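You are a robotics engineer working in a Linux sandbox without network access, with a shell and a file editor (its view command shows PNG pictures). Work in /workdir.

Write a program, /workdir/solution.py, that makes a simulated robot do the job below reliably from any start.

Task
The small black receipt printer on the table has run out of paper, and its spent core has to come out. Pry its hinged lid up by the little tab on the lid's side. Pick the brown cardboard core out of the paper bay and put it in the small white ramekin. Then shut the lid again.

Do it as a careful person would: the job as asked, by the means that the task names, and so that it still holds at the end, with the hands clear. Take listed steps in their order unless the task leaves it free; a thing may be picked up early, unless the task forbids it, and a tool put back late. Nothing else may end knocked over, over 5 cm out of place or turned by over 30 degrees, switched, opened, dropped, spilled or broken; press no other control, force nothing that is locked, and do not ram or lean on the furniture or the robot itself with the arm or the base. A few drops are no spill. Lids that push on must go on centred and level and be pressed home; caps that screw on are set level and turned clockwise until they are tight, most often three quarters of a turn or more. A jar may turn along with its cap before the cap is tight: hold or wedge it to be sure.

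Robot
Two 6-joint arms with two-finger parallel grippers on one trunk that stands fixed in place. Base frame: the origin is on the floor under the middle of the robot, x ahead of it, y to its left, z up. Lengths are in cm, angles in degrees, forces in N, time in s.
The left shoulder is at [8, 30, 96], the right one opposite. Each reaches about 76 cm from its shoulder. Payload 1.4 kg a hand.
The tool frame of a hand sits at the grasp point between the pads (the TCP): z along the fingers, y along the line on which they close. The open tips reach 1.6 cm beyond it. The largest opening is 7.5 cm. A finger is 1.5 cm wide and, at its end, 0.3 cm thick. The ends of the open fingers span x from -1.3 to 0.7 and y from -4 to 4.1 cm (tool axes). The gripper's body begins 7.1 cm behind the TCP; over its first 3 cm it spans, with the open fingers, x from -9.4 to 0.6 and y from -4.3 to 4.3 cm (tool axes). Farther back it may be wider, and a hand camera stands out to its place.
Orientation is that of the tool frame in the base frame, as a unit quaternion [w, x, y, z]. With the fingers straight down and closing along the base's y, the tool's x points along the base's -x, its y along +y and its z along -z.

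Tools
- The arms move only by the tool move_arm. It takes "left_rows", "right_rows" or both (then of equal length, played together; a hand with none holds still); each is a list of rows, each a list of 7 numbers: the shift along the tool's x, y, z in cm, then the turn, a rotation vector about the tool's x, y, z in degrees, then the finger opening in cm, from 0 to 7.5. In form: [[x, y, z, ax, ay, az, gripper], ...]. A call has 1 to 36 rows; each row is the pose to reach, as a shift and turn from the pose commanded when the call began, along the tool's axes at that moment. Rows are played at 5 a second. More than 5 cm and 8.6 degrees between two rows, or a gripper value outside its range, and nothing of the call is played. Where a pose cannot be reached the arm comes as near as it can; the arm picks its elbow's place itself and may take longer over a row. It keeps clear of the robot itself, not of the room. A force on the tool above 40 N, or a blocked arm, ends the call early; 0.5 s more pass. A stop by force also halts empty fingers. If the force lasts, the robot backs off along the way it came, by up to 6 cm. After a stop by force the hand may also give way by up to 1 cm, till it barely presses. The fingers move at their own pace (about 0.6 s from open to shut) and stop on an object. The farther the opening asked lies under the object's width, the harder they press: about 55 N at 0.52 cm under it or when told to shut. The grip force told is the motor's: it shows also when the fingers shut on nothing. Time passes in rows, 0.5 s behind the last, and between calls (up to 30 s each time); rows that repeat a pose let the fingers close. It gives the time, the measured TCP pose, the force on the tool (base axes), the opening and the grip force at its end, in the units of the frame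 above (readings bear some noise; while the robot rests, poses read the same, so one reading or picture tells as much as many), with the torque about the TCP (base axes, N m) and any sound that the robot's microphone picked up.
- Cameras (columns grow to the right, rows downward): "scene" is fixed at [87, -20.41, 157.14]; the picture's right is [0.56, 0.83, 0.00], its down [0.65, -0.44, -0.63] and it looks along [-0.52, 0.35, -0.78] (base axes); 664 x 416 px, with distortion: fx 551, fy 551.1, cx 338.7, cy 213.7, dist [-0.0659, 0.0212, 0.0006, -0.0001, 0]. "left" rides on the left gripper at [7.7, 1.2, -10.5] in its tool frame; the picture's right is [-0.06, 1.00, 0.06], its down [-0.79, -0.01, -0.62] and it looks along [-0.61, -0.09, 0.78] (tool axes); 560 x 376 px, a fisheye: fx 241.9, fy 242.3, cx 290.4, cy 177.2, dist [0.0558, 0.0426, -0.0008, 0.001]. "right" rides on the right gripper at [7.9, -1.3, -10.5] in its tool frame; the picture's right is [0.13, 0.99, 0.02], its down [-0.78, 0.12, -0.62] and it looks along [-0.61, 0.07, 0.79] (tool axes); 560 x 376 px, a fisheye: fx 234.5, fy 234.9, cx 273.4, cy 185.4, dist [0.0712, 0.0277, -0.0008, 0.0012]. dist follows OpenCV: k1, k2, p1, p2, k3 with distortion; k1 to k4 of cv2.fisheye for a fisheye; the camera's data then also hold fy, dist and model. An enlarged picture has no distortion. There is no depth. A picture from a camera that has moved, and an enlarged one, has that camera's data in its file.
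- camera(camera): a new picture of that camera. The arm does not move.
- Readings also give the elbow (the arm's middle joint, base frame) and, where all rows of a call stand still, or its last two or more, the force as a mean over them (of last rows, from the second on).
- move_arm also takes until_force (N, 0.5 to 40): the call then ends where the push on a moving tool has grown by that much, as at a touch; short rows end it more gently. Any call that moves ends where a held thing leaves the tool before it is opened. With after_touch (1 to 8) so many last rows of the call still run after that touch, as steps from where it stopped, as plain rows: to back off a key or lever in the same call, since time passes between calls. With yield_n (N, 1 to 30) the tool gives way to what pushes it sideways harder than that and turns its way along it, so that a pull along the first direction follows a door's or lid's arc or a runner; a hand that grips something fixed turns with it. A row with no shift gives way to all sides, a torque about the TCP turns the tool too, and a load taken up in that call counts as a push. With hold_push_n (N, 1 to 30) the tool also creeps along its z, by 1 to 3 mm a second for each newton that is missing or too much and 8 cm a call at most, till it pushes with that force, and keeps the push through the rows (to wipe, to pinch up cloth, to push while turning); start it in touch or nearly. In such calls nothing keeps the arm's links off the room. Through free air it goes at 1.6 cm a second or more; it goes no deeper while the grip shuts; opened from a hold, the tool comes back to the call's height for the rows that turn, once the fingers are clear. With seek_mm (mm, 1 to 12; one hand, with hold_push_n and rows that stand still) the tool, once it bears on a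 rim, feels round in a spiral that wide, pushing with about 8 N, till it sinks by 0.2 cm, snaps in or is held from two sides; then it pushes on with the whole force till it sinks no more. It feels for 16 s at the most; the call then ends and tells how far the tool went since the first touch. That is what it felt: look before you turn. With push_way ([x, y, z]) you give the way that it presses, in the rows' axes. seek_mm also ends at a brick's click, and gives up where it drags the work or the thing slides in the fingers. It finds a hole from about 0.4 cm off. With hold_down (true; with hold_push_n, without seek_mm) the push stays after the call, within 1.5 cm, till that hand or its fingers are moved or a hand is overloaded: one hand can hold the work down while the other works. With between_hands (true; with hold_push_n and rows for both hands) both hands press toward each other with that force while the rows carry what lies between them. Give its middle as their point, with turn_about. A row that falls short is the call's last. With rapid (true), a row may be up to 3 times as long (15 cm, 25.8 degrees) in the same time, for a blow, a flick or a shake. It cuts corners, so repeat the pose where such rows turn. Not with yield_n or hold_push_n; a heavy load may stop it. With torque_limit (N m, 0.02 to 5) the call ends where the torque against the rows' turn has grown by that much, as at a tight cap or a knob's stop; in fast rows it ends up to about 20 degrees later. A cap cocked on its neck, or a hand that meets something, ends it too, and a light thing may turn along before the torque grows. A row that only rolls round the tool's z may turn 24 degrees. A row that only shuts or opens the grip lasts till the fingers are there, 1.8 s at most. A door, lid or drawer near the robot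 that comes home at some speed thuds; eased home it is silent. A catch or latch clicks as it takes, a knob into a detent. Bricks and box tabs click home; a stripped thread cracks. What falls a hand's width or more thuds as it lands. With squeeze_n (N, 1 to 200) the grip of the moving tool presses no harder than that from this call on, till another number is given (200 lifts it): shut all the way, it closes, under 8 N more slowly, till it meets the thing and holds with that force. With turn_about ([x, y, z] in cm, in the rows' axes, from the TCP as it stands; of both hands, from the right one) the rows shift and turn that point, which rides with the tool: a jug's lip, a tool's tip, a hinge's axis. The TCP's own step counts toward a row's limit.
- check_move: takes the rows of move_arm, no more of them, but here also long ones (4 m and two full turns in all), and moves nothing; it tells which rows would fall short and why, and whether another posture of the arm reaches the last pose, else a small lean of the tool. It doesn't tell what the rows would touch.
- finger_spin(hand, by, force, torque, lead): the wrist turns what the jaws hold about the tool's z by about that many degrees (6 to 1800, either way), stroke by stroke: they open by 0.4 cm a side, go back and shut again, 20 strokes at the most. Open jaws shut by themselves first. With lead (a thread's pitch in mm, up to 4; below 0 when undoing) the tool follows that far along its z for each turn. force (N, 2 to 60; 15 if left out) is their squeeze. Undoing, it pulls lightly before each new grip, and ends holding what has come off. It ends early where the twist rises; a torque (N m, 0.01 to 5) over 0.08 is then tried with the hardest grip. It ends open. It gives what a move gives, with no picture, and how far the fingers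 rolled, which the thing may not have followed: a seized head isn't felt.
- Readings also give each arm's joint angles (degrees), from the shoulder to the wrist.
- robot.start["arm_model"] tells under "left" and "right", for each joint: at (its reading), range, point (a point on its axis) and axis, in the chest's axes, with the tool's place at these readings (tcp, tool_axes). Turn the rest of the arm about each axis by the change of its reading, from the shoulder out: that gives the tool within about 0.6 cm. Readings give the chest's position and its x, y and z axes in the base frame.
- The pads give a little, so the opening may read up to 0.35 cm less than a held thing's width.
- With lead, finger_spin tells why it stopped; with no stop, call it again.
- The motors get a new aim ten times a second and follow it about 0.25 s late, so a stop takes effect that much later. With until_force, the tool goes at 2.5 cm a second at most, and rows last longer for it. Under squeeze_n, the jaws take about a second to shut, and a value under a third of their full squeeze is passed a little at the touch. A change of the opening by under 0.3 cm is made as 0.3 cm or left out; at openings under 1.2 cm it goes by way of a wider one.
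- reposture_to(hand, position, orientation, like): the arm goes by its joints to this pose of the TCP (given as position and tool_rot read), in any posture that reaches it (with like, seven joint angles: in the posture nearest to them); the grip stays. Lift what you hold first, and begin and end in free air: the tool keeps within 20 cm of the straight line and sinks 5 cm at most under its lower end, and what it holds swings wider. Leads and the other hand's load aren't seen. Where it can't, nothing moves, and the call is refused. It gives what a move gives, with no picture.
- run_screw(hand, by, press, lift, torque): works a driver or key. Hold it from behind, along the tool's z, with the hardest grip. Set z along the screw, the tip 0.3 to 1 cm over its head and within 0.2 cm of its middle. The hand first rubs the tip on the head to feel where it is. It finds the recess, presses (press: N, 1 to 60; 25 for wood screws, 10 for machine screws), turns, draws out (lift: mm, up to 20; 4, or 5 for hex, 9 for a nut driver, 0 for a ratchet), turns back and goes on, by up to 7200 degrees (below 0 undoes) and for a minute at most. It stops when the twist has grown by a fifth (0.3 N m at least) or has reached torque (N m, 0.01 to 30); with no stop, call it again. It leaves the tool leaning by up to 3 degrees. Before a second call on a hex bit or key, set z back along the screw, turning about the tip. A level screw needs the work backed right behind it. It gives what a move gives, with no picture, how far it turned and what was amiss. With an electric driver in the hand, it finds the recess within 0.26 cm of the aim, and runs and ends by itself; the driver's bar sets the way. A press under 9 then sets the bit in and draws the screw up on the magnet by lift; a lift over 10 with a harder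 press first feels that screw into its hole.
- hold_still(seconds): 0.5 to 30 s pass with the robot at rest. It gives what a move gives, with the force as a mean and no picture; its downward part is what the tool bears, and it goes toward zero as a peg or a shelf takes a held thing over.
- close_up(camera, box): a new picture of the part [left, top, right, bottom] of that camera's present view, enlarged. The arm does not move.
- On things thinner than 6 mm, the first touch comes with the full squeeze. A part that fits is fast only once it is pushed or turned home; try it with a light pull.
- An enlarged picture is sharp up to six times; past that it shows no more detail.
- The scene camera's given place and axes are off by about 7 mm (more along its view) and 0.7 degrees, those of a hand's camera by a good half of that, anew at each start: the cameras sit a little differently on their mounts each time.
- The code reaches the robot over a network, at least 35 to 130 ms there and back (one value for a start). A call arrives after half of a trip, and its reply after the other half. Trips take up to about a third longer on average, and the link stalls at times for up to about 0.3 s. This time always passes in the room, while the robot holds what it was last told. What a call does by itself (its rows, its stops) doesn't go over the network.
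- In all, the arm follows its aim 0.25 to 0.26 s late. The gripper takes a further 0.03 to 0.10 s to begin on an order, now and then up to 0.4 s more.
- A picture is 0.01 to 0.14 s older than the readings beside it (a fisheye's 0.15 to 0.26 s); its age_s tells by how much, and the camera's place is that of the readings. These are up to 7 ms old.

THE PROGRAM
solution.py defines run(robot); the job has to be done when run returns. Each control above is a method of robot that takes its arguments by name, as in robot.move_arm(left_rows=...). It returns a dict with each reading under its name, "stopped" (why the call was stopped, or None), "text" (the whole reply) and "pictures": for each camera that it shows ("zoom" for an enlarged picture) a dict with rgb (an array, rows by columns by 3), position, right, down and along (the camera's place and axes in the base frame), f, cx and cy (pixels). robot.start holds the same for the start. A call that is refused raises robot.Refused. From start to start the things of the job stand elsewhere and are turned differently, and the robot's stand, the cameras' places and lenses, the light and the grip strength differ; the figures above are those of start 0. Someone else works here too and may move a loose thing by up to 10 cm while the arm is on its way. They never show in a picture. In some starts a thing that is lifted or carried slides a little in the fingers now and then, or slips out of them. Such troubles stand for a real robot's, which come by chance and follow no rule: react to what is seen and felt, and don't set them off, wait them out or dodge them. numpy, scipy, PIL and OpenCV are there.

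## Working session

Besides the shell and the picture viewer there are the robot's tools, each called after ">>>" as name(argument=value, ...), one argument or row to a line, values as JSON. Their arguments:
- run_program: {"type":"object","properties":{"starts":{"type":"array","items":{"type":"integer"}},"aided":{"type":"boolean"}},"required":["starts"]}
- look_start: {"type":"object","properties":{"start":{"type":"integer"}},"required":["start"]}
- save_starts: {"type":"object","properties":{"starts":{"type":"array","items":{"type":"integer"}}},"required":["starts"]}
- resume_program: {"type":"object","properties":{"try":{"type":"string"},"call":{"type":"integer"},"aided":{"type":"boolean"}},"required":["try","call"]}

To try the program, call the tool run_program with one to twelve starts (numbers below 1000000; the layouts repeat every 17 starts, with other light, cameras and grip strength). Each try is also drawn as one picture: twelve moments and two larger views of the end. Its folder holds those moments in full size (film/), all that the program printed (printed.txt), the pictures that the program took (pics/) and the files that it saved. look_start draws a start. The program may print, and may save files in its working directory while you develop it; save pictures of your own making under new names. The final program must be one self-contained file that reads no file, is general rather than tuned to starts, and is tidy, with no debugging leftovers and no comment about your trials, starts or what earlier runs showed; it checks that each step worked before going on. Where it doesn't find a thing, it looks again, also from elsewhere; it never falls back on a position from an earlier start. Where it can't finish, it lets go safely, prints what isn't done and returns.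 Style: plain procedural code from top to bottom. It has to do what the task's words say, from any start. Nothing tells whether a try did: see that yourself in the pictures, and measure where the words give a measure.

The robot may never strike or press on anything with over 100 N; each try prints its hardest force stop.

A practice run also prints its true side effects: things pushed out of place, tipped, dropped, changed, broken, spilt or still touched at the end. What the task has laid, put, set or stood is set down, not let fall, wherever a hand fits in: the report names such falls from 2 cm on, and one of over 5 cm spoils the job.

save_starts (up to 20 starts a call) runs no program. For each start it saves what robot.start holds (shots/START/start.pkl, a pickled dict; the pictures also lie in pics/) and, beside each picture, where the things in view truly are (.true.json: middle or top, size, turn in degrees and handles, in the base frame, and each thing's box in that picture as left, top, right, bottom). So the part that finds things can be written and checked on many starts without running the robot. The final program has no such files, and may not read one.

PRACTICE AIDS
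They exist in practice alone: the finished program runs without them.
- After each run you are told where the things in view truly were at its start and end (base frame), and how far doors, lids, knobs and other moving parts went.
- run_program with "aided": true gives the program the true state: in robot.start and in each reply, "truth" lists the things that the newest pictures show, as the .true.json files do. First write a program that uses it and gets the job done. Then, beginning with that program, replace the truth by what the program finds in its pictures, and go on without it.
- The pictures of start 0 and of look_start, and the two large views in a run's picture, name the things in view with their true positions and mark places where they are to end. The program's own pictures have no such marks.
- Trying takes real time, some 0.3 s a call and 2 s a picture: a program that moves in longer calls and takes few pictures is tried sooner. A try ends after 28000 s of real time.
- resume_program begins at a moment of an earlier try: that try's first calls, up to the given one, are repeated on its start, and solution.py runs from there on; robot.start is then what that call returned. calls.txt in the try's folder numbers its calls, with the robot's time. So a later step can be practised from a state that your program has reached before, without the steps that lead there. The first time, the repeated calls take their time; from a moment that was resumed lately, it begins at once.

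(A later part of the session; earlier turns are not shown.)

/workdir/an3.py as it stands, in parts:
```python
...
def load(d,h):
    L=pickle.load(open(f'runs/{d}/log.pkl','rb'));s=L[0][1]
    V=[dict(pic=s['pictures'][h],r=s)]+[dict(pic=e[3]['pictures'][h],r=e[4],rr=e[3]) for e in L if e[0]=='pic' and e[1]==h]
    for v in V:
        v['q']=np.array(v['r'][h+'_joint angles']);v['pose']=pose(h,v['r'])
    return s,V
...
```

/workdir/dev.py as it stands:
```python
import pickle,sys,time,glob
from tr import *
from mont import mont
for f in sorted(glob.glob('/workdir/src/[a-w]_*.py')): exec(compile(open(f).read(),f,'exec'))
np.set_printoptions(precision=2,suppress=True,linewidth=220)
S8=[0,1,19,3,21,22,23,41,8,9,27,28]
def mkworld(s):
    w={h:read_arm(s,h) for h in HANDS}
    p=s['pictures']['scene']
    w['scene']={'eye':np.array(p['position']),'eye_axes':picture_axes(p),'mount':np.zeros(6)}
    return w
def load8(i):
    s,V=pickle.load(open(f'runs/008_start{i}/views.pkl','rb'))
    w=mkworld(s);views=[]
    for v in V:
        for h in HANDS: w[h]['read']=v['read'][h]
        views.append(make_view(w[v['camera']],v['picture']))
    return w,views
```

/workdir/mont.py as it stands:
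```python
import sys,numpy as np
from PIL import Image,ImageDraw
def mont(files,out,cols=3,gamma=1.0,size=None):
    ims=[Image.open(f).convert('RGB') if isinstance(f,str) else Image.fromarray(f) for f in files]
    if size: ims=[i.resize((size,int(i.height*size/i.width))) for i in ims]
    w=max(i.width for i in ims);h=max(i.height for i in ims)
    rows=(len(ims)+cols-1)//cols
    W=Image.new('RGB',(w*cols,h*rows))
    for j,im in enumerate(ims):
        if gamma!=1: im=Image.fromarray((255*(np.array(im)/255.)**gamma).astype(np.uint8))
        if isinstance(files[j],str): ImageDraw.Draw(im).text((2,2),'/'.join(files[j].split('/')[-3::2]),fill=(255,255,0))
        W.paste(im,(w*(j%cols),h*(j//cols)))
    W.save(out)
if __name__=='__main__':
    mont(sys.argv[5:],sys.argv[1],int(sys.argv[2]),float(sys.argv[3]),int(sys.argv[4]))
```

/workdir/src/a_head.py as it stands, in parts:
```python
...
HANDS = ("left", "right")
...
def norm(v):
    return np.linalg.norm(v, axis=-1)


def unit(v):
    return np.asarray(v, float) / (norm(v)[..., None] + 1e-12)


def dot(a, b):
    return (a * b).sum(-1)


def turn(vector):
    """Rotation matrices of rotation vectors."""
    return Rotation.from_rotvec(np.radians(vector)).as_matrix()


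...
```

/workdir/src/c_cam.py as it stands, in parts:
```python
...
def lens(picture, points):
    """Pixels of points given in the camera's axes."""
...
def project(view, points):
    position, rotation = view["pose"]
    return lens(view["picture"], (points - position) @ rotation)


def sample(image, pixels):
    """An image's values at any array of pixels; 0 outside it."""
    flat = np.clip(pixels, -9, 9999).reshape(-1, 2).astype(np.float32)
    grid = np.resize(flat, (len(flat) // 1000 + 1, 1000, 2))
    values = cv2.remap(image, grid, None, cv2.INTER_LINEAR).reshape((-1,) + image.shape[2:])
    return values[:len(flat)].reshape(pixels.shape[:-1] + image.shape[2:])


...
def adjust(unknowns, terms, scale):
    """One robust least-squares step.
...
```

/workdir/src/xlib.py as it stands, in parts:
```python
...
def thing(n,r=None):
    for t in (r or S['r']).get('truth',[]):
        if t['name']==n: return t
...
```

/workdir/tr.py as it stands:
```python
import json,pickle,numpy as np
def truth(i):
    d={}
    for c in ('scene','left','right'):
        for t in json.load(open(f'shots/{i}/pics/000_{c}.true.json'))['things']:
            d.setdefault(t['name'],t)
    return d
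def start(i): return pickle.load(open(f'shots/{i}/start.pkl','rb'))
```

View /workdir/v/m.png

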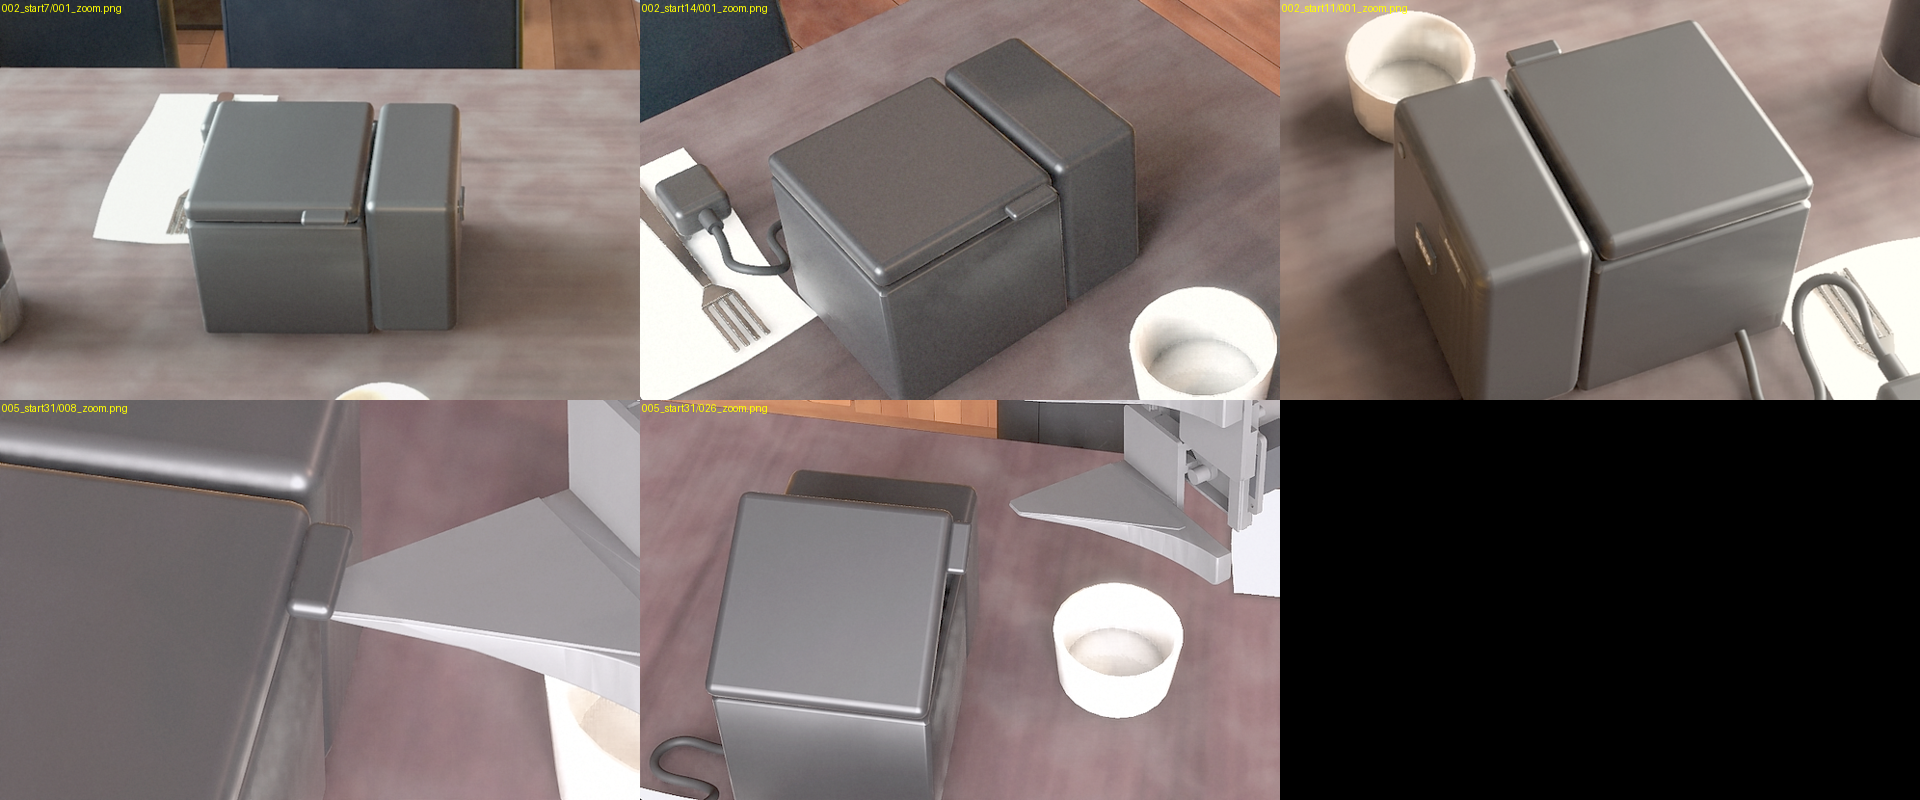

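```bash
cd /workdir && cat > src/d_things.py <<'E'


# ---------------------------------------------------------------- the things
# The printer's state is x, y, z of its foot, its yaw and the lid's angle. Its own axes point right, back and up.
# The ramekin and the core are round; their state is x, y, z of the foot, the vector to the top, and the radius.

HINGE = np.array([0.0, 9.2, 10.25])
BLOCKS = np.array([[[-6.25, -9.0, 0.0], [6.25, -3.5, 11.5]],         # front block
                   [[-6.25, -3.0, 0.0], [6.25, 9.0, 10.2]],          # paper bay
                   [[-6.25, -2.7, 10.3], [6.25, 9.0, 11.8]],         # lid
                   [[-7.4, -2.0, 11.05], [-6.2, 1.0, 11.55]]])       # tab
ROUNDING = np.array([0.8, 0.2, 0.6, 0.2])


def printer_frame(state, on_lid=False):
    """The pose of the printer's axes, or of the copy of them that swings with the lid."""
    rotation = turn([0, 0, state[3]])
    swung = rotation @ turn([-state[4] * on_lid, 0, 0])
    return state[:3] + (rotation - swung) @ HINGE, swung


def block_edges():
    """Points along the edges of a cube from -1 to 1: place, direction and the two faces that meet there."""
    e = np.eye(3)
    return np.array([(a * e[k - 1] + b * e[k - 2] + t * e[k], e[k], a * e[k - 1], b * e[k - 2]) for k in range(3)
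                     for a in (-1, 1) for b in (-1, 1) for t in np.linspace(-0.85, 0.85, 6)]).swapaxes(0, 1)


EDGES = block_edges()


def printer_outline(state, eye):
    """Points of the outline as seen from an eye, the outward normals there, and which points really are on it."""
    place, along, face_a, face_b = EDGES
    parts = []
    for k, ((low, high), rounding) in enumerate(zip(BLOCKS, ROUNDING)):
        origin, axes = printer_frame(state, k >= 2)
        points = (low + high) / 2 + place * ((high - low) / 2 - rounding)
        to_eye = (eye - origin) @ axes - points
        normals = unit(face_a * np.abs(dot(to_eye, face_b))[:, None] + face_b * np.abs(dot(to_eye, face_a))[:, None])
        real = (dot(to_eye, face_a) * dot(to_eye, face_b) < 0) & (along @ (high - low) > 1)
        parts.append(((points + rounding * normals) @ axes.T + origin, normals @ axes.T, real))
    return [np.concatenate(column) for column in zip(*parts)]


def round_outline(state, eye, taper):
    """Like printer_outline, for a round thing whose foot is narrower than its top by a factor."""
    foot, rise, radius = state[:3], state[3:6], state[6]
    axis = unit(rise)
    height = (eye - foot) @ axis
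    toward = eye - foot - height * axis
    limit = np.arccos(np.clip(radius * (taper + (1 - taper) * height / norm(rise)) / norm(toward), -1, 1))
    ring, line = np.linspace(-np.pi, np.pi, 24, endpoint=False), np.linspace(0.1, 0.9, 8)
    angle = np.concatenate([ring, ring, limit + 0 * line, -limit + 0 * line])[:, None]
    level = np.concatenate([0 * ring, 1 + 0 * ring, line, line])[:, None]
    out = np.cos(angle) * unit(toward) + np.sin(angle) * np.cross(axis, unit(toward))
    points = foot + level * rise + radius * (taper + (1 - taper) * level) * out
    normals = unit(np.cross(np.where(level % 1 > 0, axis, np.cross(axis, out)), points - eye))
    normals *= np.sign(dot(normals, points - foot - rise / 2))[:, None]
    facing = np.abs(ring) < limit
    return points, normals, np.concatenate([facing != (height < 0), facing != (height > norm(rise)), line > 0])


def behind_printer(state, eye, points, slack=0.0):
    """Which points the printer hides from an eye."""
    hidden = np.zeros(points.shape[:-1], bool)
    for k, ((low, high), rounding) in enumerate(zip(BLOCKS, ROUNDING)):
        origin, axes = printer_frame(state, k >= 2)
        start, way = (eye - origin) @ axes, (points - eye) @ axes + 1e-9
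        a, b = (low + 0.4 * rounding - start) / way, (high - 0.4 * rounding - start) / way
        hidden |= np.minimum(a, b).max(-1) < np.minimum(np.maximum(a, b).min(-1), 1 + slack)
    return hidden


def outline(thing, eye):
    if "taper" in thing:
        return round_outline(thing["state"], eye, thing["taper"])
    return printer_outline(thing["state"], eye)


def trace(world, view, thing):
    """The part of a thing's outline that a view can show: which points, where, and their normals in the picture."""
    eye = view["pose"][0]
    points, normals, real = outline(thing, eye)
    chosen = np.flatnonzero(real)
    chosen = chosen[~behind_printer(world["printer"]["state"], eye, points[chosen])]
    points = points[chosen]
    return chosen, points, unit(project(view, points + 0.01 * normals[chosen]) - project(view, points))


def contrast(world, views, thing, blur, shifts=np.zeros((1, 3))):
    """How well the pictures' edges follow a thing's outline, from about 0 to 1, for each shift of the thing."""
    total, count = 0.0, 20.0
    for view in views:
        key = (blur, thing["tint"])
        if key not in view:
            soft = cv2.GaussianBlur(view["tone"] @ np.float32(thing["tint"]), (0, 0), blur)
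            slope = np.dstack(np.gradient(soft)[::-1]) * blur
            view[key] = np.dstack([slope / (norm(slope)[..., None] + 0.03), 1 + 0 * soft]) * view["clear"][..., None]
        _, points, normals = trace(world, view, thing)
        if len(points):
            x, y, clear = np.moveaxis(sample(view[key], project(view, points + shifts[:, None])), -1, 0)
            across, along = x * normals[:, 0] + y * normals[:, 1], x * normals[:, 1] - y * normals[:, 0]
            total += (np.maximum(-across, thing["glare"] * across) - np.abs(along)).sum(1)
            count += (0.5 + clear / 2).sum(1)
    return total / count + np.zeros(len(shifts))


def edge_misses(view, thing, eye, chosen, pixels, normals):
    return dot(project(view, outline(thing, eye)[0][chosen]) - pixels, normals)


def edge_term(world, view, thing, reach):
    """Pair the points of a thing's outline with the edges in a view within `reach` pixels, as a term for adjust."""
    chosen, points, normals = trace(world, view, thing)
    steps = np.arange(-reach - 2, reach + 2.1, 0.5)
    spots = project(view, points)[:, None] + steps[:, None] * normals[:, None]
    profile = sum(sample(view["tone"], spots + k * normals[:, None, ::-1] * [1, -1]) for k in range(-2, 3)) / 5
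    slope = np.gradient(profile @ thing["tint"], axis=1)
    strength = np.maximum(-slope, thing["glare"] * slope)
    before, here, after = strength[:, :-2], strength[:, 1:-1], strength[:, 2:]
    merit = (here > before) * (here >= after) * np.sqrt(here) * np.exp(-(steps[1:-1] / reach) ** 2)
    best = np.arange(len(chosen)), merit.argmax(1)
    fine = 0.25 * (after - before)[best] / np.maximum((2 * here - before - after)[best], 1e-6)
    good = (merit[best] > 0.07) & (sample(view["clear"], spots).min(1) > 0.9)
    pixels = spots[:, 1:-1][best] + fine[:, None] * normals
    return edge_misses, (view, thing, view["pose"][0], chosen[good], pixels[good], normals[good])


def grid(reach, step):
    line = np.arange(-reach, reach + 1e-6, step)
    return np.array([(x, y, 0) for x in line for y in line])
E
cat >> dev.py <<'E'
def tstate(i):
    t=truth(i%17);p=t['receipt printer'];r=t['ramekin']
    return np.array(p['centre'][:2]+[p['foot_top_z'][0],p['yaw'],0.]),np.array(r['centre'][:2]+[r['foot_top_z'][0],0,0,r['size'][2],r['size'][0]/2])
def draw(w,v,things,z=2,reach=None,gamma=.7,crop=None):
    im=(255*(v['picture']['rgb']/255.)**gamma*(.6+.4*v['clear'][...,None])).astype(np.uint8)
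    im=cv2.resize(im,None,fx=z,fy=z,interpolation=cv2.INTER_CUBIC);A=[]
    for t in things:
        _,P,N=trace(w,v,t)
        for p in project(v,P): cv2.circle(im,tuple(np.round((p+.5)*z-.5).astype(int).tolist()),1,(0,255,0),-1);A.append(p)
        if reach:
            for p in edge_term(w,v,t,reach)[1][4]: cv2.circle(im,tuple(np.round((p+.5)*z-.5).astype(int).tolist()),1,(255,0,0),-1)
    if crop and A:
        c=(np.min(A,0)+np.max(A,0))/2*z
        im=cv2.getRectSubPix(im,crop,tuple(np.round(c)+.5))
    return im
E
cat > t3.py <<'E'
from dev import *
for i in S8:
    w,V,P=pickle.load(open(f'v/cal{i}.pkl','rb'));t=time.time()
    tp,tr=tstate(i)
    pr=w['printer']={'state':tp.copy(),'tint':(-.33,-.33,-.33),'glare':.8}
    ra={'state':tr.copy(),'tint':(.33,.33,.33),'glare':.5,'taper':.9}
    G=grid(7.5,1.5);C=[]
    for x in (48,64):
     for y in (-22,-6,10):
      for yaw in range(-170,0,10):
        pr['state']=np.array([x,y,75,yaw,0.]);s=contrast(w,V,pr,4,G);C.append((s.max(),*(G[s.argmax()][:2]+[x,y]),yaw))
    C=np.array(sorted(C)[::-1]);far=C[norm(C[:,1:3]-tp[:2])+abs(C[:,3]-tp[3])/5>6][0]
    print(i,tp,C[0],far,'%.1f'%(time.time()-t))
    pr['state']=np.r_[C[0][1:3],75,C[0][3],0]
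    G=grid(7,1);C=[]
    for x in (33,48,63,78):
     for y in (-30,-15,0,15,30):
        ra['state']=np.array([x,y,75,0,0,4.2,4.]);s=contrast(w,V,ra,3,G);C.append((s.max(),*(G[s.argmax()][:2]+[x,y])))
    C=np.array(sorted(C)[::-1]);far=C[norm(C[:,1:3]-tr[:2])>4][0]
    print('    ',tr,C[0],far)
    ra['state'][:2]=C[0][1:3];w['ramekin']=ra
    for v in V:
        for k in [k for k in v if isinstance(k,tuple)]: del v[k]
    pickle.dump((w,V,P),open(f'v/co{i}.pkl','wb'))
E
export OMP_NUM_THREADS=1 OPENBLAS_NUM_THREADS=1; python3 t3.py
```

```text
0 [ 61.1  -1.8  74.6 -50.    0. ] [  0.2  61.   -1.5 -50. ] [  0.12  58.    -1.5  -30.  ] 4.6
     [42.4   5.   74.6   0.    0.    4.5   4.25] [ 0.28 42.    6.  ] [ 0.14 73.   26.  ]
1 [ 54.1 -12.   74.3 -93.    0. ] [   0.12   54.    -12.   -100.  ] [  0.08  56.5  -14.5  -10.  ] 4.1
     [63.1  1.8 74.3  0.   0.   4.4  4.2] [ 0.24 63.    2.  ] [ 0.21 83.   -2.  ]
19 [ 58.  -15.7  75.1 -93.    0. ] [  0.16  58.   -14.5  -90.  ] [  0.11  54.   -13.5  -80.  ] 4.1
     [53.6  7.2 75.1  0.   0.   4.   4.3] [ 0.39 53.    8.  ] [ 0.17 84.   -3.  ]
3 [  56.6  -11.9   74.1 -132.     0. ] [   0.11   55.5   -12.   -130.  ] [   0.08   52.5   -12.   -150.  ] 4.7
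     [60.3  8.8 74.1  0.   0.   4.4  4.2] [ 0.2 60.   8. ] [ 0.17 64.   23.  ]
21 [ 60.3 -12.5  74.1 -88.    0. ] [  0.15  59.5  -10.5  -90.  ] [  0.08  55.5  -10.5  -80.  ] 4.4
     [49.2  -0.7  74.1   0.    0.    4.1   4.05] [ 0.33 48.    1.  ] [  0.19  61.   -13.  ]
22 [ 59.5  -1.3  74.8 -86.    0. ] [  0.22  58.    -1.5  -90.  ] [  0.15  54.    -1.5  -90.  ] 4.4
     [62.3  15.2  74.8   0.    0.    4.5   3.75] [ 0.16 39.   24.  ] [ 0.16 39.   24.  ]
23 [ 57.2 -12.9  75.1 -94.    0. ] [  0.17  58.   -13.5  -90.  ] [  0.08  59.5  -17.5  -10.  ] 4.5
     [57.5  -0.4  75.1   0.    0.    4.1   4.15] [ 0.43 58.   -1.  ] [ 0.16 41.   15.  ]
41 [  56.4   -6.5   74.4 -130.     0. ] [   0.15   55.5    -6.   -130.  ] [   0.09   51.     -3.   -120.  ] 4.3
     [64.4 10.1 74.4  0.   0.   3.9  3.8] [ 0.26 59.   25.  ] [ 0.26 59.   25.  ]
8 [ 56.1  -4.8  75.2 -96.    0. ] [   0.21   56.5    -4.5  -100.  ] [  0.09  40.5   -6.   -10.  ] 4.0
     [59.1 10.6 75.2  0.   0.   4.   4.3] [ 0.15 59.   10.  ] [ 0.14 42.   31.  ]
9 [ 57.7 -11.8  74.  -94.    0. ] [  0.16  58.   -10.5  -90.  ] [  0.1  52.5 -10.5 -90. ] 3.4
     [65.1   9.5  74.    0.    0.    4.2   4.15] [  0.19  70.   -10.  ] [  0.19  70.   -10.  ]
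27 [ 57.4  -5.3  74.7 -95.    0. ] [   0.16   58.     -4.5  -100.  ] [  0.08  61.    -7.5  -10.  ] 3.3
     [64.1  11.7  74.7   0.    0.    4.2   3.85] [ 0.15 42.   23.  ] [ 0.15 42.   23.  ]
28 [ 61.8  -0.8  75.5 -49.    0. ] [  0.24  62.5   -3.   -50.  ] [  0.12  59.5   -4.5  -30.  ] 4.1
     [48.2   8.   75.5   0.    0.    4.    3.95] [ 0.29 49.    6.  ] [  0.12  82.   -12.  ]
```

```bash
cd /workdir && cat > t4.py <<'E'
from dev import *
PLAY=[.25,.2,.2,.25,.2,.3]
for i in S8:
    w,V,P=pickle.load(open(f'v/co{i}.pkl','rb'));t=time.time()
    tp,tr=tstate(i);pr=w['printer']
    U=[(w[h],'offset',0,[2,1,1,3,3,3]) for h in HANDS]+[(w[h],'mount',0,[.35,.25,.45,.35,.35,.35]) for h in HANDS]+[(w['scene'],'mount',0,[.8]*3+[.6]*3)]+[(v,'play',0,PLAY) for v in V[1:]]
    U.append((pr,'state',pr['state'].copy(),[3,3,1,10,.01]))
    for reach in (12,10,8,6,4,3,3,2,2): e=adjust(U,[(match_misses,p) for p in P]+[edge_term(w,v,pr,reach) for v in V],max(1,reach/3))
    print(i,pr['state']-tp,'%.1f'%(time.time()-t),np.array([contrast(w,[v],pr,1)[0] for v in V]))
    for h in HANDS: print('   ',w[h]['offset'],w[h]['mount'])
    for v in V:
        for k in [k for k in v if isinstance(k,tuple)]: del v[k]
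    pickle.dump((w,V,P),open(f'v/fi{i}.pkl','wb'))
    if i in (22,3): mont([draw(w,v,[pr],2,2,crop=(400,380)) for v in V],f'v/f{i}.png',5)
E
export OMP_NUM_THREADS=1 OPENBLAS_NUM_THREADS=1; python3 t4.py
```

```text
0 [0.27 1.5  0.76 0.66 0.  ] 2.3 [0.46 0.17 0.35 0.37 0.41 0.21 0.21 0.28 0.37 0.36 0.45 0.41 0.3  0.41 0.28]
    [-0.47 -0.41 -0.64  1.5   2.8   1.2 ] [ 0.09  0.16 -0.25  0.06 -0.2  -0.26]
    [ 0.75 -0.74  0.   -1.5  -1.12  0.93] [-0.05  0.07  0.11 -0.1   0.1   0.06]
1 [ 0.23  0.09  0.6  -3.67  0.  ] 2.0 [0.24 0.16 0.07 0.12 0.08 0.03 0.08 0.08 0.23 0.26 0.25 0.22 0.18 0.17 0.19]
    [ 0.2  -0.35  0.75 -3.5  -0.52 -1.11] [ 0.03  0.16 -0.3  -0.24 -0.07 -0.12]
    [-1.25  0.5  -0.52  0.54 -0.95  0.21] [-0.29  0.31  0.45  0.05 -0.17 -0.26]
19 [0.   0.78 0.56 1.09 0.  ] 2.1 [0.37 0.3  0.25 0.36 0.3  0.1  0.36 0.35 0.26 0.25 0.33 0.28 0.12 0.27 0.25]
    [-0.48 -0.51  0.53  2.24  1.69  1.82] [ 0.2  -0.01 -0.28 -0.25 -0.13 -0.11]
    [ 1.71 -0.88  0.84 -1.24  1.7   0.53] [ 0.76  0.19 -0.85  0.08  0.27  0.07]
3 [-0.46 -1.03  0.05 -0.28 -0.  ] 2.1 [0.22 0.13 0.19 0.27 0.39 0.2  0.19 0.15 0.21 0.19 0.18 0.28 0.1  0.22 0.28]
    [ 2.08  0.21  0.13 -1.53  2.9  -1.4 ] [-0.25  0.22  0.42 -0.08  0.21  0.06]
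    [-2.08  1.14  0.4   1.26 -1.42  0.24] [ 0.12  0.41  0.07 -0.19  0.03 -0.21]
21 [-0.41  1.73  0.8  -0.81 -0.  ] 2.7 [0.01 0.05 0.07 0.05 0.1  0.07 0.07 0.12 0.22 0.33 0.34 0.3  0.21 0.28 0.25]
    [-1.13 -0.62  0.29  2.36  1.5  -0.56] [-0.24  0.23 -0.35 -0.07  0.07 -0.06]
    [ 1.79 -0.25 -0.01 -1.23  1.61 -0.17] [-0.14  0.   -0.11 -0.13 -0.31 -0.26]
22 [-0.43 -0.19  0.64 -0.09 -0.  ] 2.9 [0.25 0.31 0.21 0.34 0.45 0.23 0.38 0.36 0.37 0.28 0.38 0.41 0.24 0.39 0.34]
    [ 0.98 -0.69  0.25  1.22  1.87 -0.06] [ 0.06  0.1   0.42 -0.39  0.17  0.1 ]
    [ 0.39 -0.38 -0.26  2.5   1.91 -0.28] [-0.07 -0.15 -0.25 -0.48 -0.12 -0.02]
23 [ 0.72 -1.13  0.53 -0.53  0.  ] 1.9 [0.28 0.33 0.2  0.39 0.36 0.1  0.35 0.27 0.21 0.31 0.36 0.3  0.15 0.25 0.27]
    [ 0.84 -0.89  0.15 -1.93  0.64  5.66] [ 0.43 -0.17 -0.1  -0.12  0.1   0.07]
    [-0.67 -0.41 -0.04 -1.17  0.41 -4.63] [-0.07 -0.1   0.14  0.07  0.07  0.03]
41 [ 0.41  0.44  0.15  0.79 -0.  ] 3.0 [0.19 0.39 0.32 0.41 0.37 0.38 0.29 0.25 0.34 0.26 0.23 0.35 0.15 0.15 0.37]
    [-0.55 -0.2   0.82 -1.31  0.31 -2.76] [-0.19 -0.01  0.36 -0.09  0.24  0.21]
    [ 0.91 -0.46  0.34 -2.55  0.61  0.93] [ 0.14  0.01 -1.06  0.12 -0.07 -0.03]
8 [ 0.39  0.08  0.48  0.47 -0.  ] 2.3 [0.26 0.33 0.2  0.4  0.4  0.23 0.42 0.36 0.34 0.27 0.36 0.4  0.29 0.31 0.34]
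    [-0.4  -1.17  0.64 -0.16 -0.69 -0.76] [ 0.33  0.24 -0.26 -0.17  0.07 -0.06]
    [-0.11 -0.87  0.22 -0.59  0.04  3.16] [-0.47  0.03 -0.    0.27 -0.06 -0.01]
9 [0.19 1.92 0.46 2.89 0.  ] 2.2 [0.11 0.07 0.2  0.22 0.21 0.12 0.12 0.1  0.23 0.23 0.31 0.29 0.16 0.24 0.23]
    [-2.96 -0.39  0.65  3.76 -1.21 -0.53] [ 0.17  0.27  0.15 -0.26  0.22  0.03]
    [ 2.43 -0.59 -0.33 -0.49  0.18  1.47] [ 0.28  0.13 -0.03  0.33 -0.06 -0.1 ]
27 [1.08 0.71 0.33 0.03 0.  ] 2.3 [0.15 0.33 0.24 0.31 0.38 0.19 0.38 0.28 0.32 0.26 0.3  0.4  0.3  0.31 0.37]
    [-0.57 -0.46  0.46 -2.02  0.48 -2.2 ] [-0.39 -0.17 -0.1  -0.09  0.27  0.3 ]
    [ 1.31 -0.25 -0.3  -3.56  0.79 -3.05] [ 0.11  0.11 -0.75 -0.22 -0.01 -0.1 ]
28 [ 0.39 -2.05  0.18 -2.11 -0.  ] 2.2 [0.16 0.19 0.27 0.34 0.38 0.26 0.22 0.31 0.34 0.28 0.41 0.4  0.25 0.41 0.27]
    [ 2.19 -0.48 -0.03 -5.16 -1.19 -0.27] [ 0.4   0.23 -0.21 -0.39  0.17 -0.02]
    [-1.62 -0.37 -0.39  2.76  2.58  3.77] [-0.07 -0.33 -0.28  0.11 -0.09  0.18]
```

View /workdir/v/f22.png

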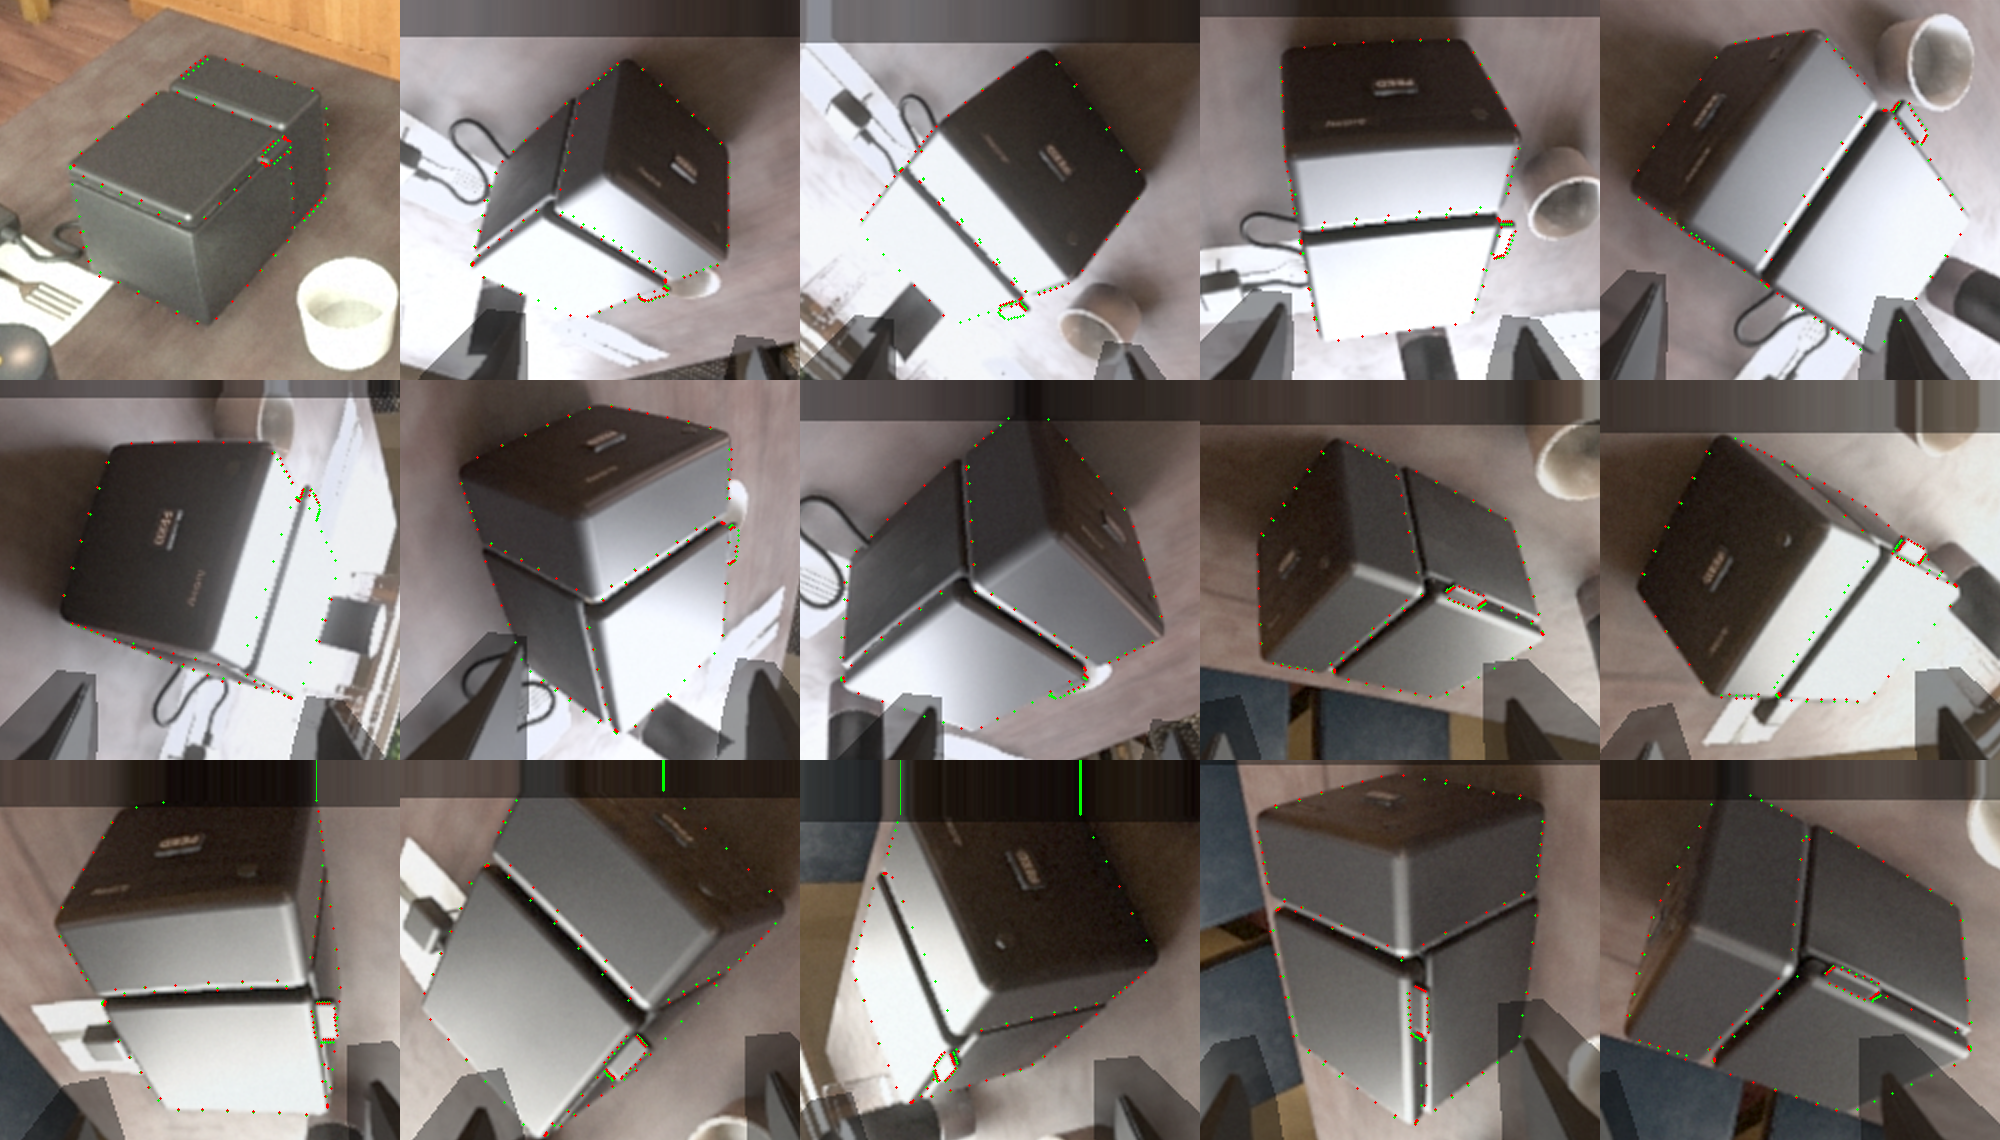

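```bash
cd /workdir && cat > t5.py <<'E'
from dev import *
import dev
PLAY=[.25,.2,.2,.25,.2,.3]
W=[]
def unk(w,V): return [(w[h],'offset',0,[2,1,1,3,3,3]) for h in HANDS]+[(w[h],'mount',0,[.35,.25,.45,.35,.35,.35]) for h in HANDS]+[(w['scene'],'mount',0,[.8]*3+[.6]*3)]+[(v,'play',0,PLAY) for v in V[1:]]
for i in S8:
    w,V,P=pickle.load(open(f'v/co{i}.pkl','rb'));t=time.time()
    tp,tr=tstate(i);pr=w['printer'];s0=pr['state'].copy();T=[]
    for h in HANDS:
        vs=[v for v in V if v['source'] is w[h]];G=grid(4,1);C=[]
        for dy in (-10,-5,0,5,10):
            pr['state']=s0+[0,0,0,dy,0];s=contrast(w,vs,pr,3,G);C.append((s.max(),*(pr['state']+np.r_[G[s.argmax()],0,0])))
        pr['state']=np.array(max(C)[1:])
        U=[(pr,'state',pr['state'].copy(),[3,3,1,10,.01])]
        for reach in (10,8,6,4,3): adjust(U,[edge_term(w,v,pr,reach) for v in vs],max(1,reach/3))
        T+=[edge_term(w,v,pr,4) for v in vs]
    U=unk(w,V)+[(pr,'state',tp,[.04,.04,.04,.3,.01])]
    M=[(match_misses,p) for p in P]
    for sc in (30,10,4,2): adjust(U,M+T,sc)
    for reach in (6,4,3,3,2,2): e=adjust(U,M+[edge_term(w,v,pr,reach) for v in V[1:]],max(1,reach/3))
    print(i,pr['state']-tp,'%.1f'%(time.time()-t),np.array([contrast(w,[v],pr,1)[0] for v in V]))
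    for v in V:
        for k in [k for k in v if isinstance(k,tuple)]: del v[k]
    pickle.dump((w,V,P),open(f'v/fi{i}.pkl','wb'))
    W.append([np.r_[w[h]['offset'],w[h]['mount']] for h in HANDS]+[np.r_[V[1+k]['play'],V[8+k]['play']] for k in range(7)])
print(np.mean(W,0));print(np.std(W,0))
E
export OMP_NUM_THREADS=1 OPENBLAS_NUM_THREADS=1; python3 t5.py
```

```text
0 [ 0.04  0.04  0.02 -0.16  0.  ] 3.4 [0.22 0.15 0.32 0.35 0.38 0.26 0.21 0.26 0.36 0.34 0.43 0.39 0.29 0.41 0.26]
1 [ 0.02 -0.01 -0.   -0.31 -0.  ] 3.1 [0.01 0.16 0.17 0.19 0.15 0.11 0.14 0.12 0.28 0.29 0.29 0.16 0.19 0.23 0.3 ]
19 [-0.01  0.03  0.01  0.43  0.  ] 3.1 [0.22 0.26 0.24 0.34 0.3  0.09 0.35 0.34 0.21 0.25 0.32 0.25 0.12 0.25 0.25]
3 [-0.02 -0.02 -0.01 -0.17 -0.  ] 3.3 [0.07 0.36 0.24 0.3  0.24 0.21 0.19 0.21 0.25 0.29 0.27 0.31 0.12 0.21 0.27]
21 [0.01 0.02 0.01 0.12 0.  ] 3.3 [0.27 0.25 0.25 0.38 0.37 0.23 0.3  0.3  0.21 0.27 0.29 0.32 0.13 0.28 0.27]
22 [-0.03 -0.01  0.01  0.09 -0.  ] 3.6 [0.18 0.29 0.2  0.36 0.44 0.23 0.38 0.36 0.38 0.23 0.38 0.4  0.22 0.39 0.33]
23 [ 0.04 -0.03  0.02 -0.    0.  ] 3.0 [0.14 0.33 0.25 0.36 0.36 0.13 0.34 0.3  0.2  0.31 0.32 0.27 0.17 0.24 0.27]
41 [ 0.02  0.    0.    0.23 -0.  ] 2.8 [0.2  0.29 0.34 0.39 0.35 0.38 0.2  0.25 0.28 0.24 0.35 0.43 0.18 0.22 0.27]
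8 [ 0.03 -0.    0.02  0.34 -0.  ] 3.1 [0.25 0.34 0.2  0.4  0.41 0.23 0.42 0.38 0.32 0.25 0.35 0.39 0.29 0.31 0.34]
9 [-0.03  0.03  0.02  0.46  0.  ] 3.0 [0.2  0.2  0.12 0.29 0.29 0.13 0.28 0.29 0.2  0.22 0.31 0.23 0.11 0.23 0.25]
27 [ 0.06  0.02  0.01 -0.06  0.  ] 3.3 [-0.01  0.24  0.22  0.32  0.38  0.19  0.38  0.25  0.31  0.22  0.28  0.37  0.29  0.32  0.38]
28 [ 0.03 -0.04  0.01 -0.66  0.  ] 2.7 [0.18 0.19 0.31 0.34 0.38 0.24 0.23 0.3  0.31 0.28 0.41 0.38 0.3  0.4  0.24]
[[ 0.29 -0.31  0.54 -0.52  0.77 -0.    0.08  0.14 -0.03 -0.18  0.08 -0.02]
 [ 0.29 -0.25  0.64 -0.9   0.49  0.43  0.14  0.04 -0.36 -0.06 -0.   -0.02]
 [-0.1  -0.06 -0.02  0.    0.07 -0.01 -0.08 -0.01 -0.01 -0.03  0.06  0.06]
 [ 0.1   0.09  0.04  0.05  0.09 -0.03  0.06  0.06  0.05  0.09  0.04 -0.05]
 [ 0.04 -0.01  0.03  0.06  0.06 -0.04  0.02 -0.01  0.03  0.01  0.08 -0.09]
 [ 0.04  0.    0.01  0.03  0.02 -0.01  0.   -0.05 -0.01  0.08 -0.03 -0.11]
 [ 0.05  0.03  0.01 -0.05 -0.05 -0.16  0.04 -0.   -0.   -0.09 -0.   -0.12]
 [ 0.03 -0.01 -0.04 -0.12 -0.18  0.11  0.06 -0.05 -0.05 -0.06 -0.1   0.1 ]
 [-0.16 -0.05 -0.02  0.02  0.01  0.14 -0.09  0.05  0.   -0.01 -0.05  0.19]]
[[0.68 0.57 0.82 2.43 1.31 2.05 0.36 0.15 0.51 0.19 0.14 0.15]
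 [0.65 0.62 0.98 2.03 1.31 2.18 0.35 0.17 0.58 0.22 0.14 0.15]
 [0.09 0.07 0.08 0.09 0.05 0.06 0.13 0.08 0.07 0.08 0.06 0.08]
 [0.11 0.1  0.08 0.08 0.11 0.22 0.09 0.11 0.05 0.07 0.11 0.27]
 [0.07 0.06 0.07 0.06 0.05 0.1  0.08 0.07 0.06 0.06 0.06 0.11]
 [0.15 0.09 0.1  0.08 0.08 0.13 0.13 0.06 0.12 0.1  0.09 0.15]
 [0.17 0.08 0.15 0.07 0.11 0.16 0.1  0.08 0.16 0.07 0.06 0.16]
 [0.06 0.07 0.06 0.08 0.11 0.1  0.07 0.07 0.04 0.05 0.09 0.09]
 [0.13 0.08 0.09 0.07 0.09 0.1  0.1  0.09 0.06 0.09 0.05 0.08]]
```

```bash
cd /workdir && cat > t6.py <<'E'
from dev import *
F=[(.65,0,1.6),(.65,0,-3),(.65,0,1.6),(.65,.3,1.6),(.65,.55,0),(.65,.75,-1.2),(.65,1.5,-3),(.65,.75,-1.2),(.65,.55,0),(.65,.3,1.6),(-.45,.3,1.6),(-.45,0,1.6),(-1.3,0,.7),(-2.4,0,-.6),(-4.4,0,-2.8)]
F=np.array(F)+[0,3.75,0]
ims=[]
for i in S8[:6]:
    w,V,P=pickle.load(open(f'v/fi{i}.pkl','rb'))
    for h in HANDS:
        a=w[h];vs=[v for v in V if v['source'] is a];z=3
        im=np.mean([v['picture']['rgb'] for v in vs],0)
        g=np.mean([norm(np.dstack(np.gradient(v['tone'].mean(2)))) for v in vs],0)
        im=np.dstack([np.clip(g*1500,0,255).astype(np.uint8)]*3)
        im=cv2.resize(im,None,fx=z,fy=z,interpolation=cv2.INTER_CUBIC)
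        for s in (1,-1):
          for m,c in ((a['mount'],(255,0,0)),(0*a['mount'],(0,200,255))):
            p=lens(vs[0]['picture'],(F*[1,s,1]-a['eye']-m[:3])@a['eye_axes']@turn(m[3:]))
            for q in p: cv2.circle(im,tuple(np.round((q+.5)*z-.5).astype(int).tolist()),2,c,-1)
        c=lens(vs[0]['picture'],(np.array([0,0,-1])-a['eye'])@a['eye_axes'])*z
        ims.append(cv2.getRectSubPix(im,(660,330),tuple(np.round(c)+.5)))
mont(ims,'v/m.png',3)
E
python3 t6.py
```

```text
(no output)
```

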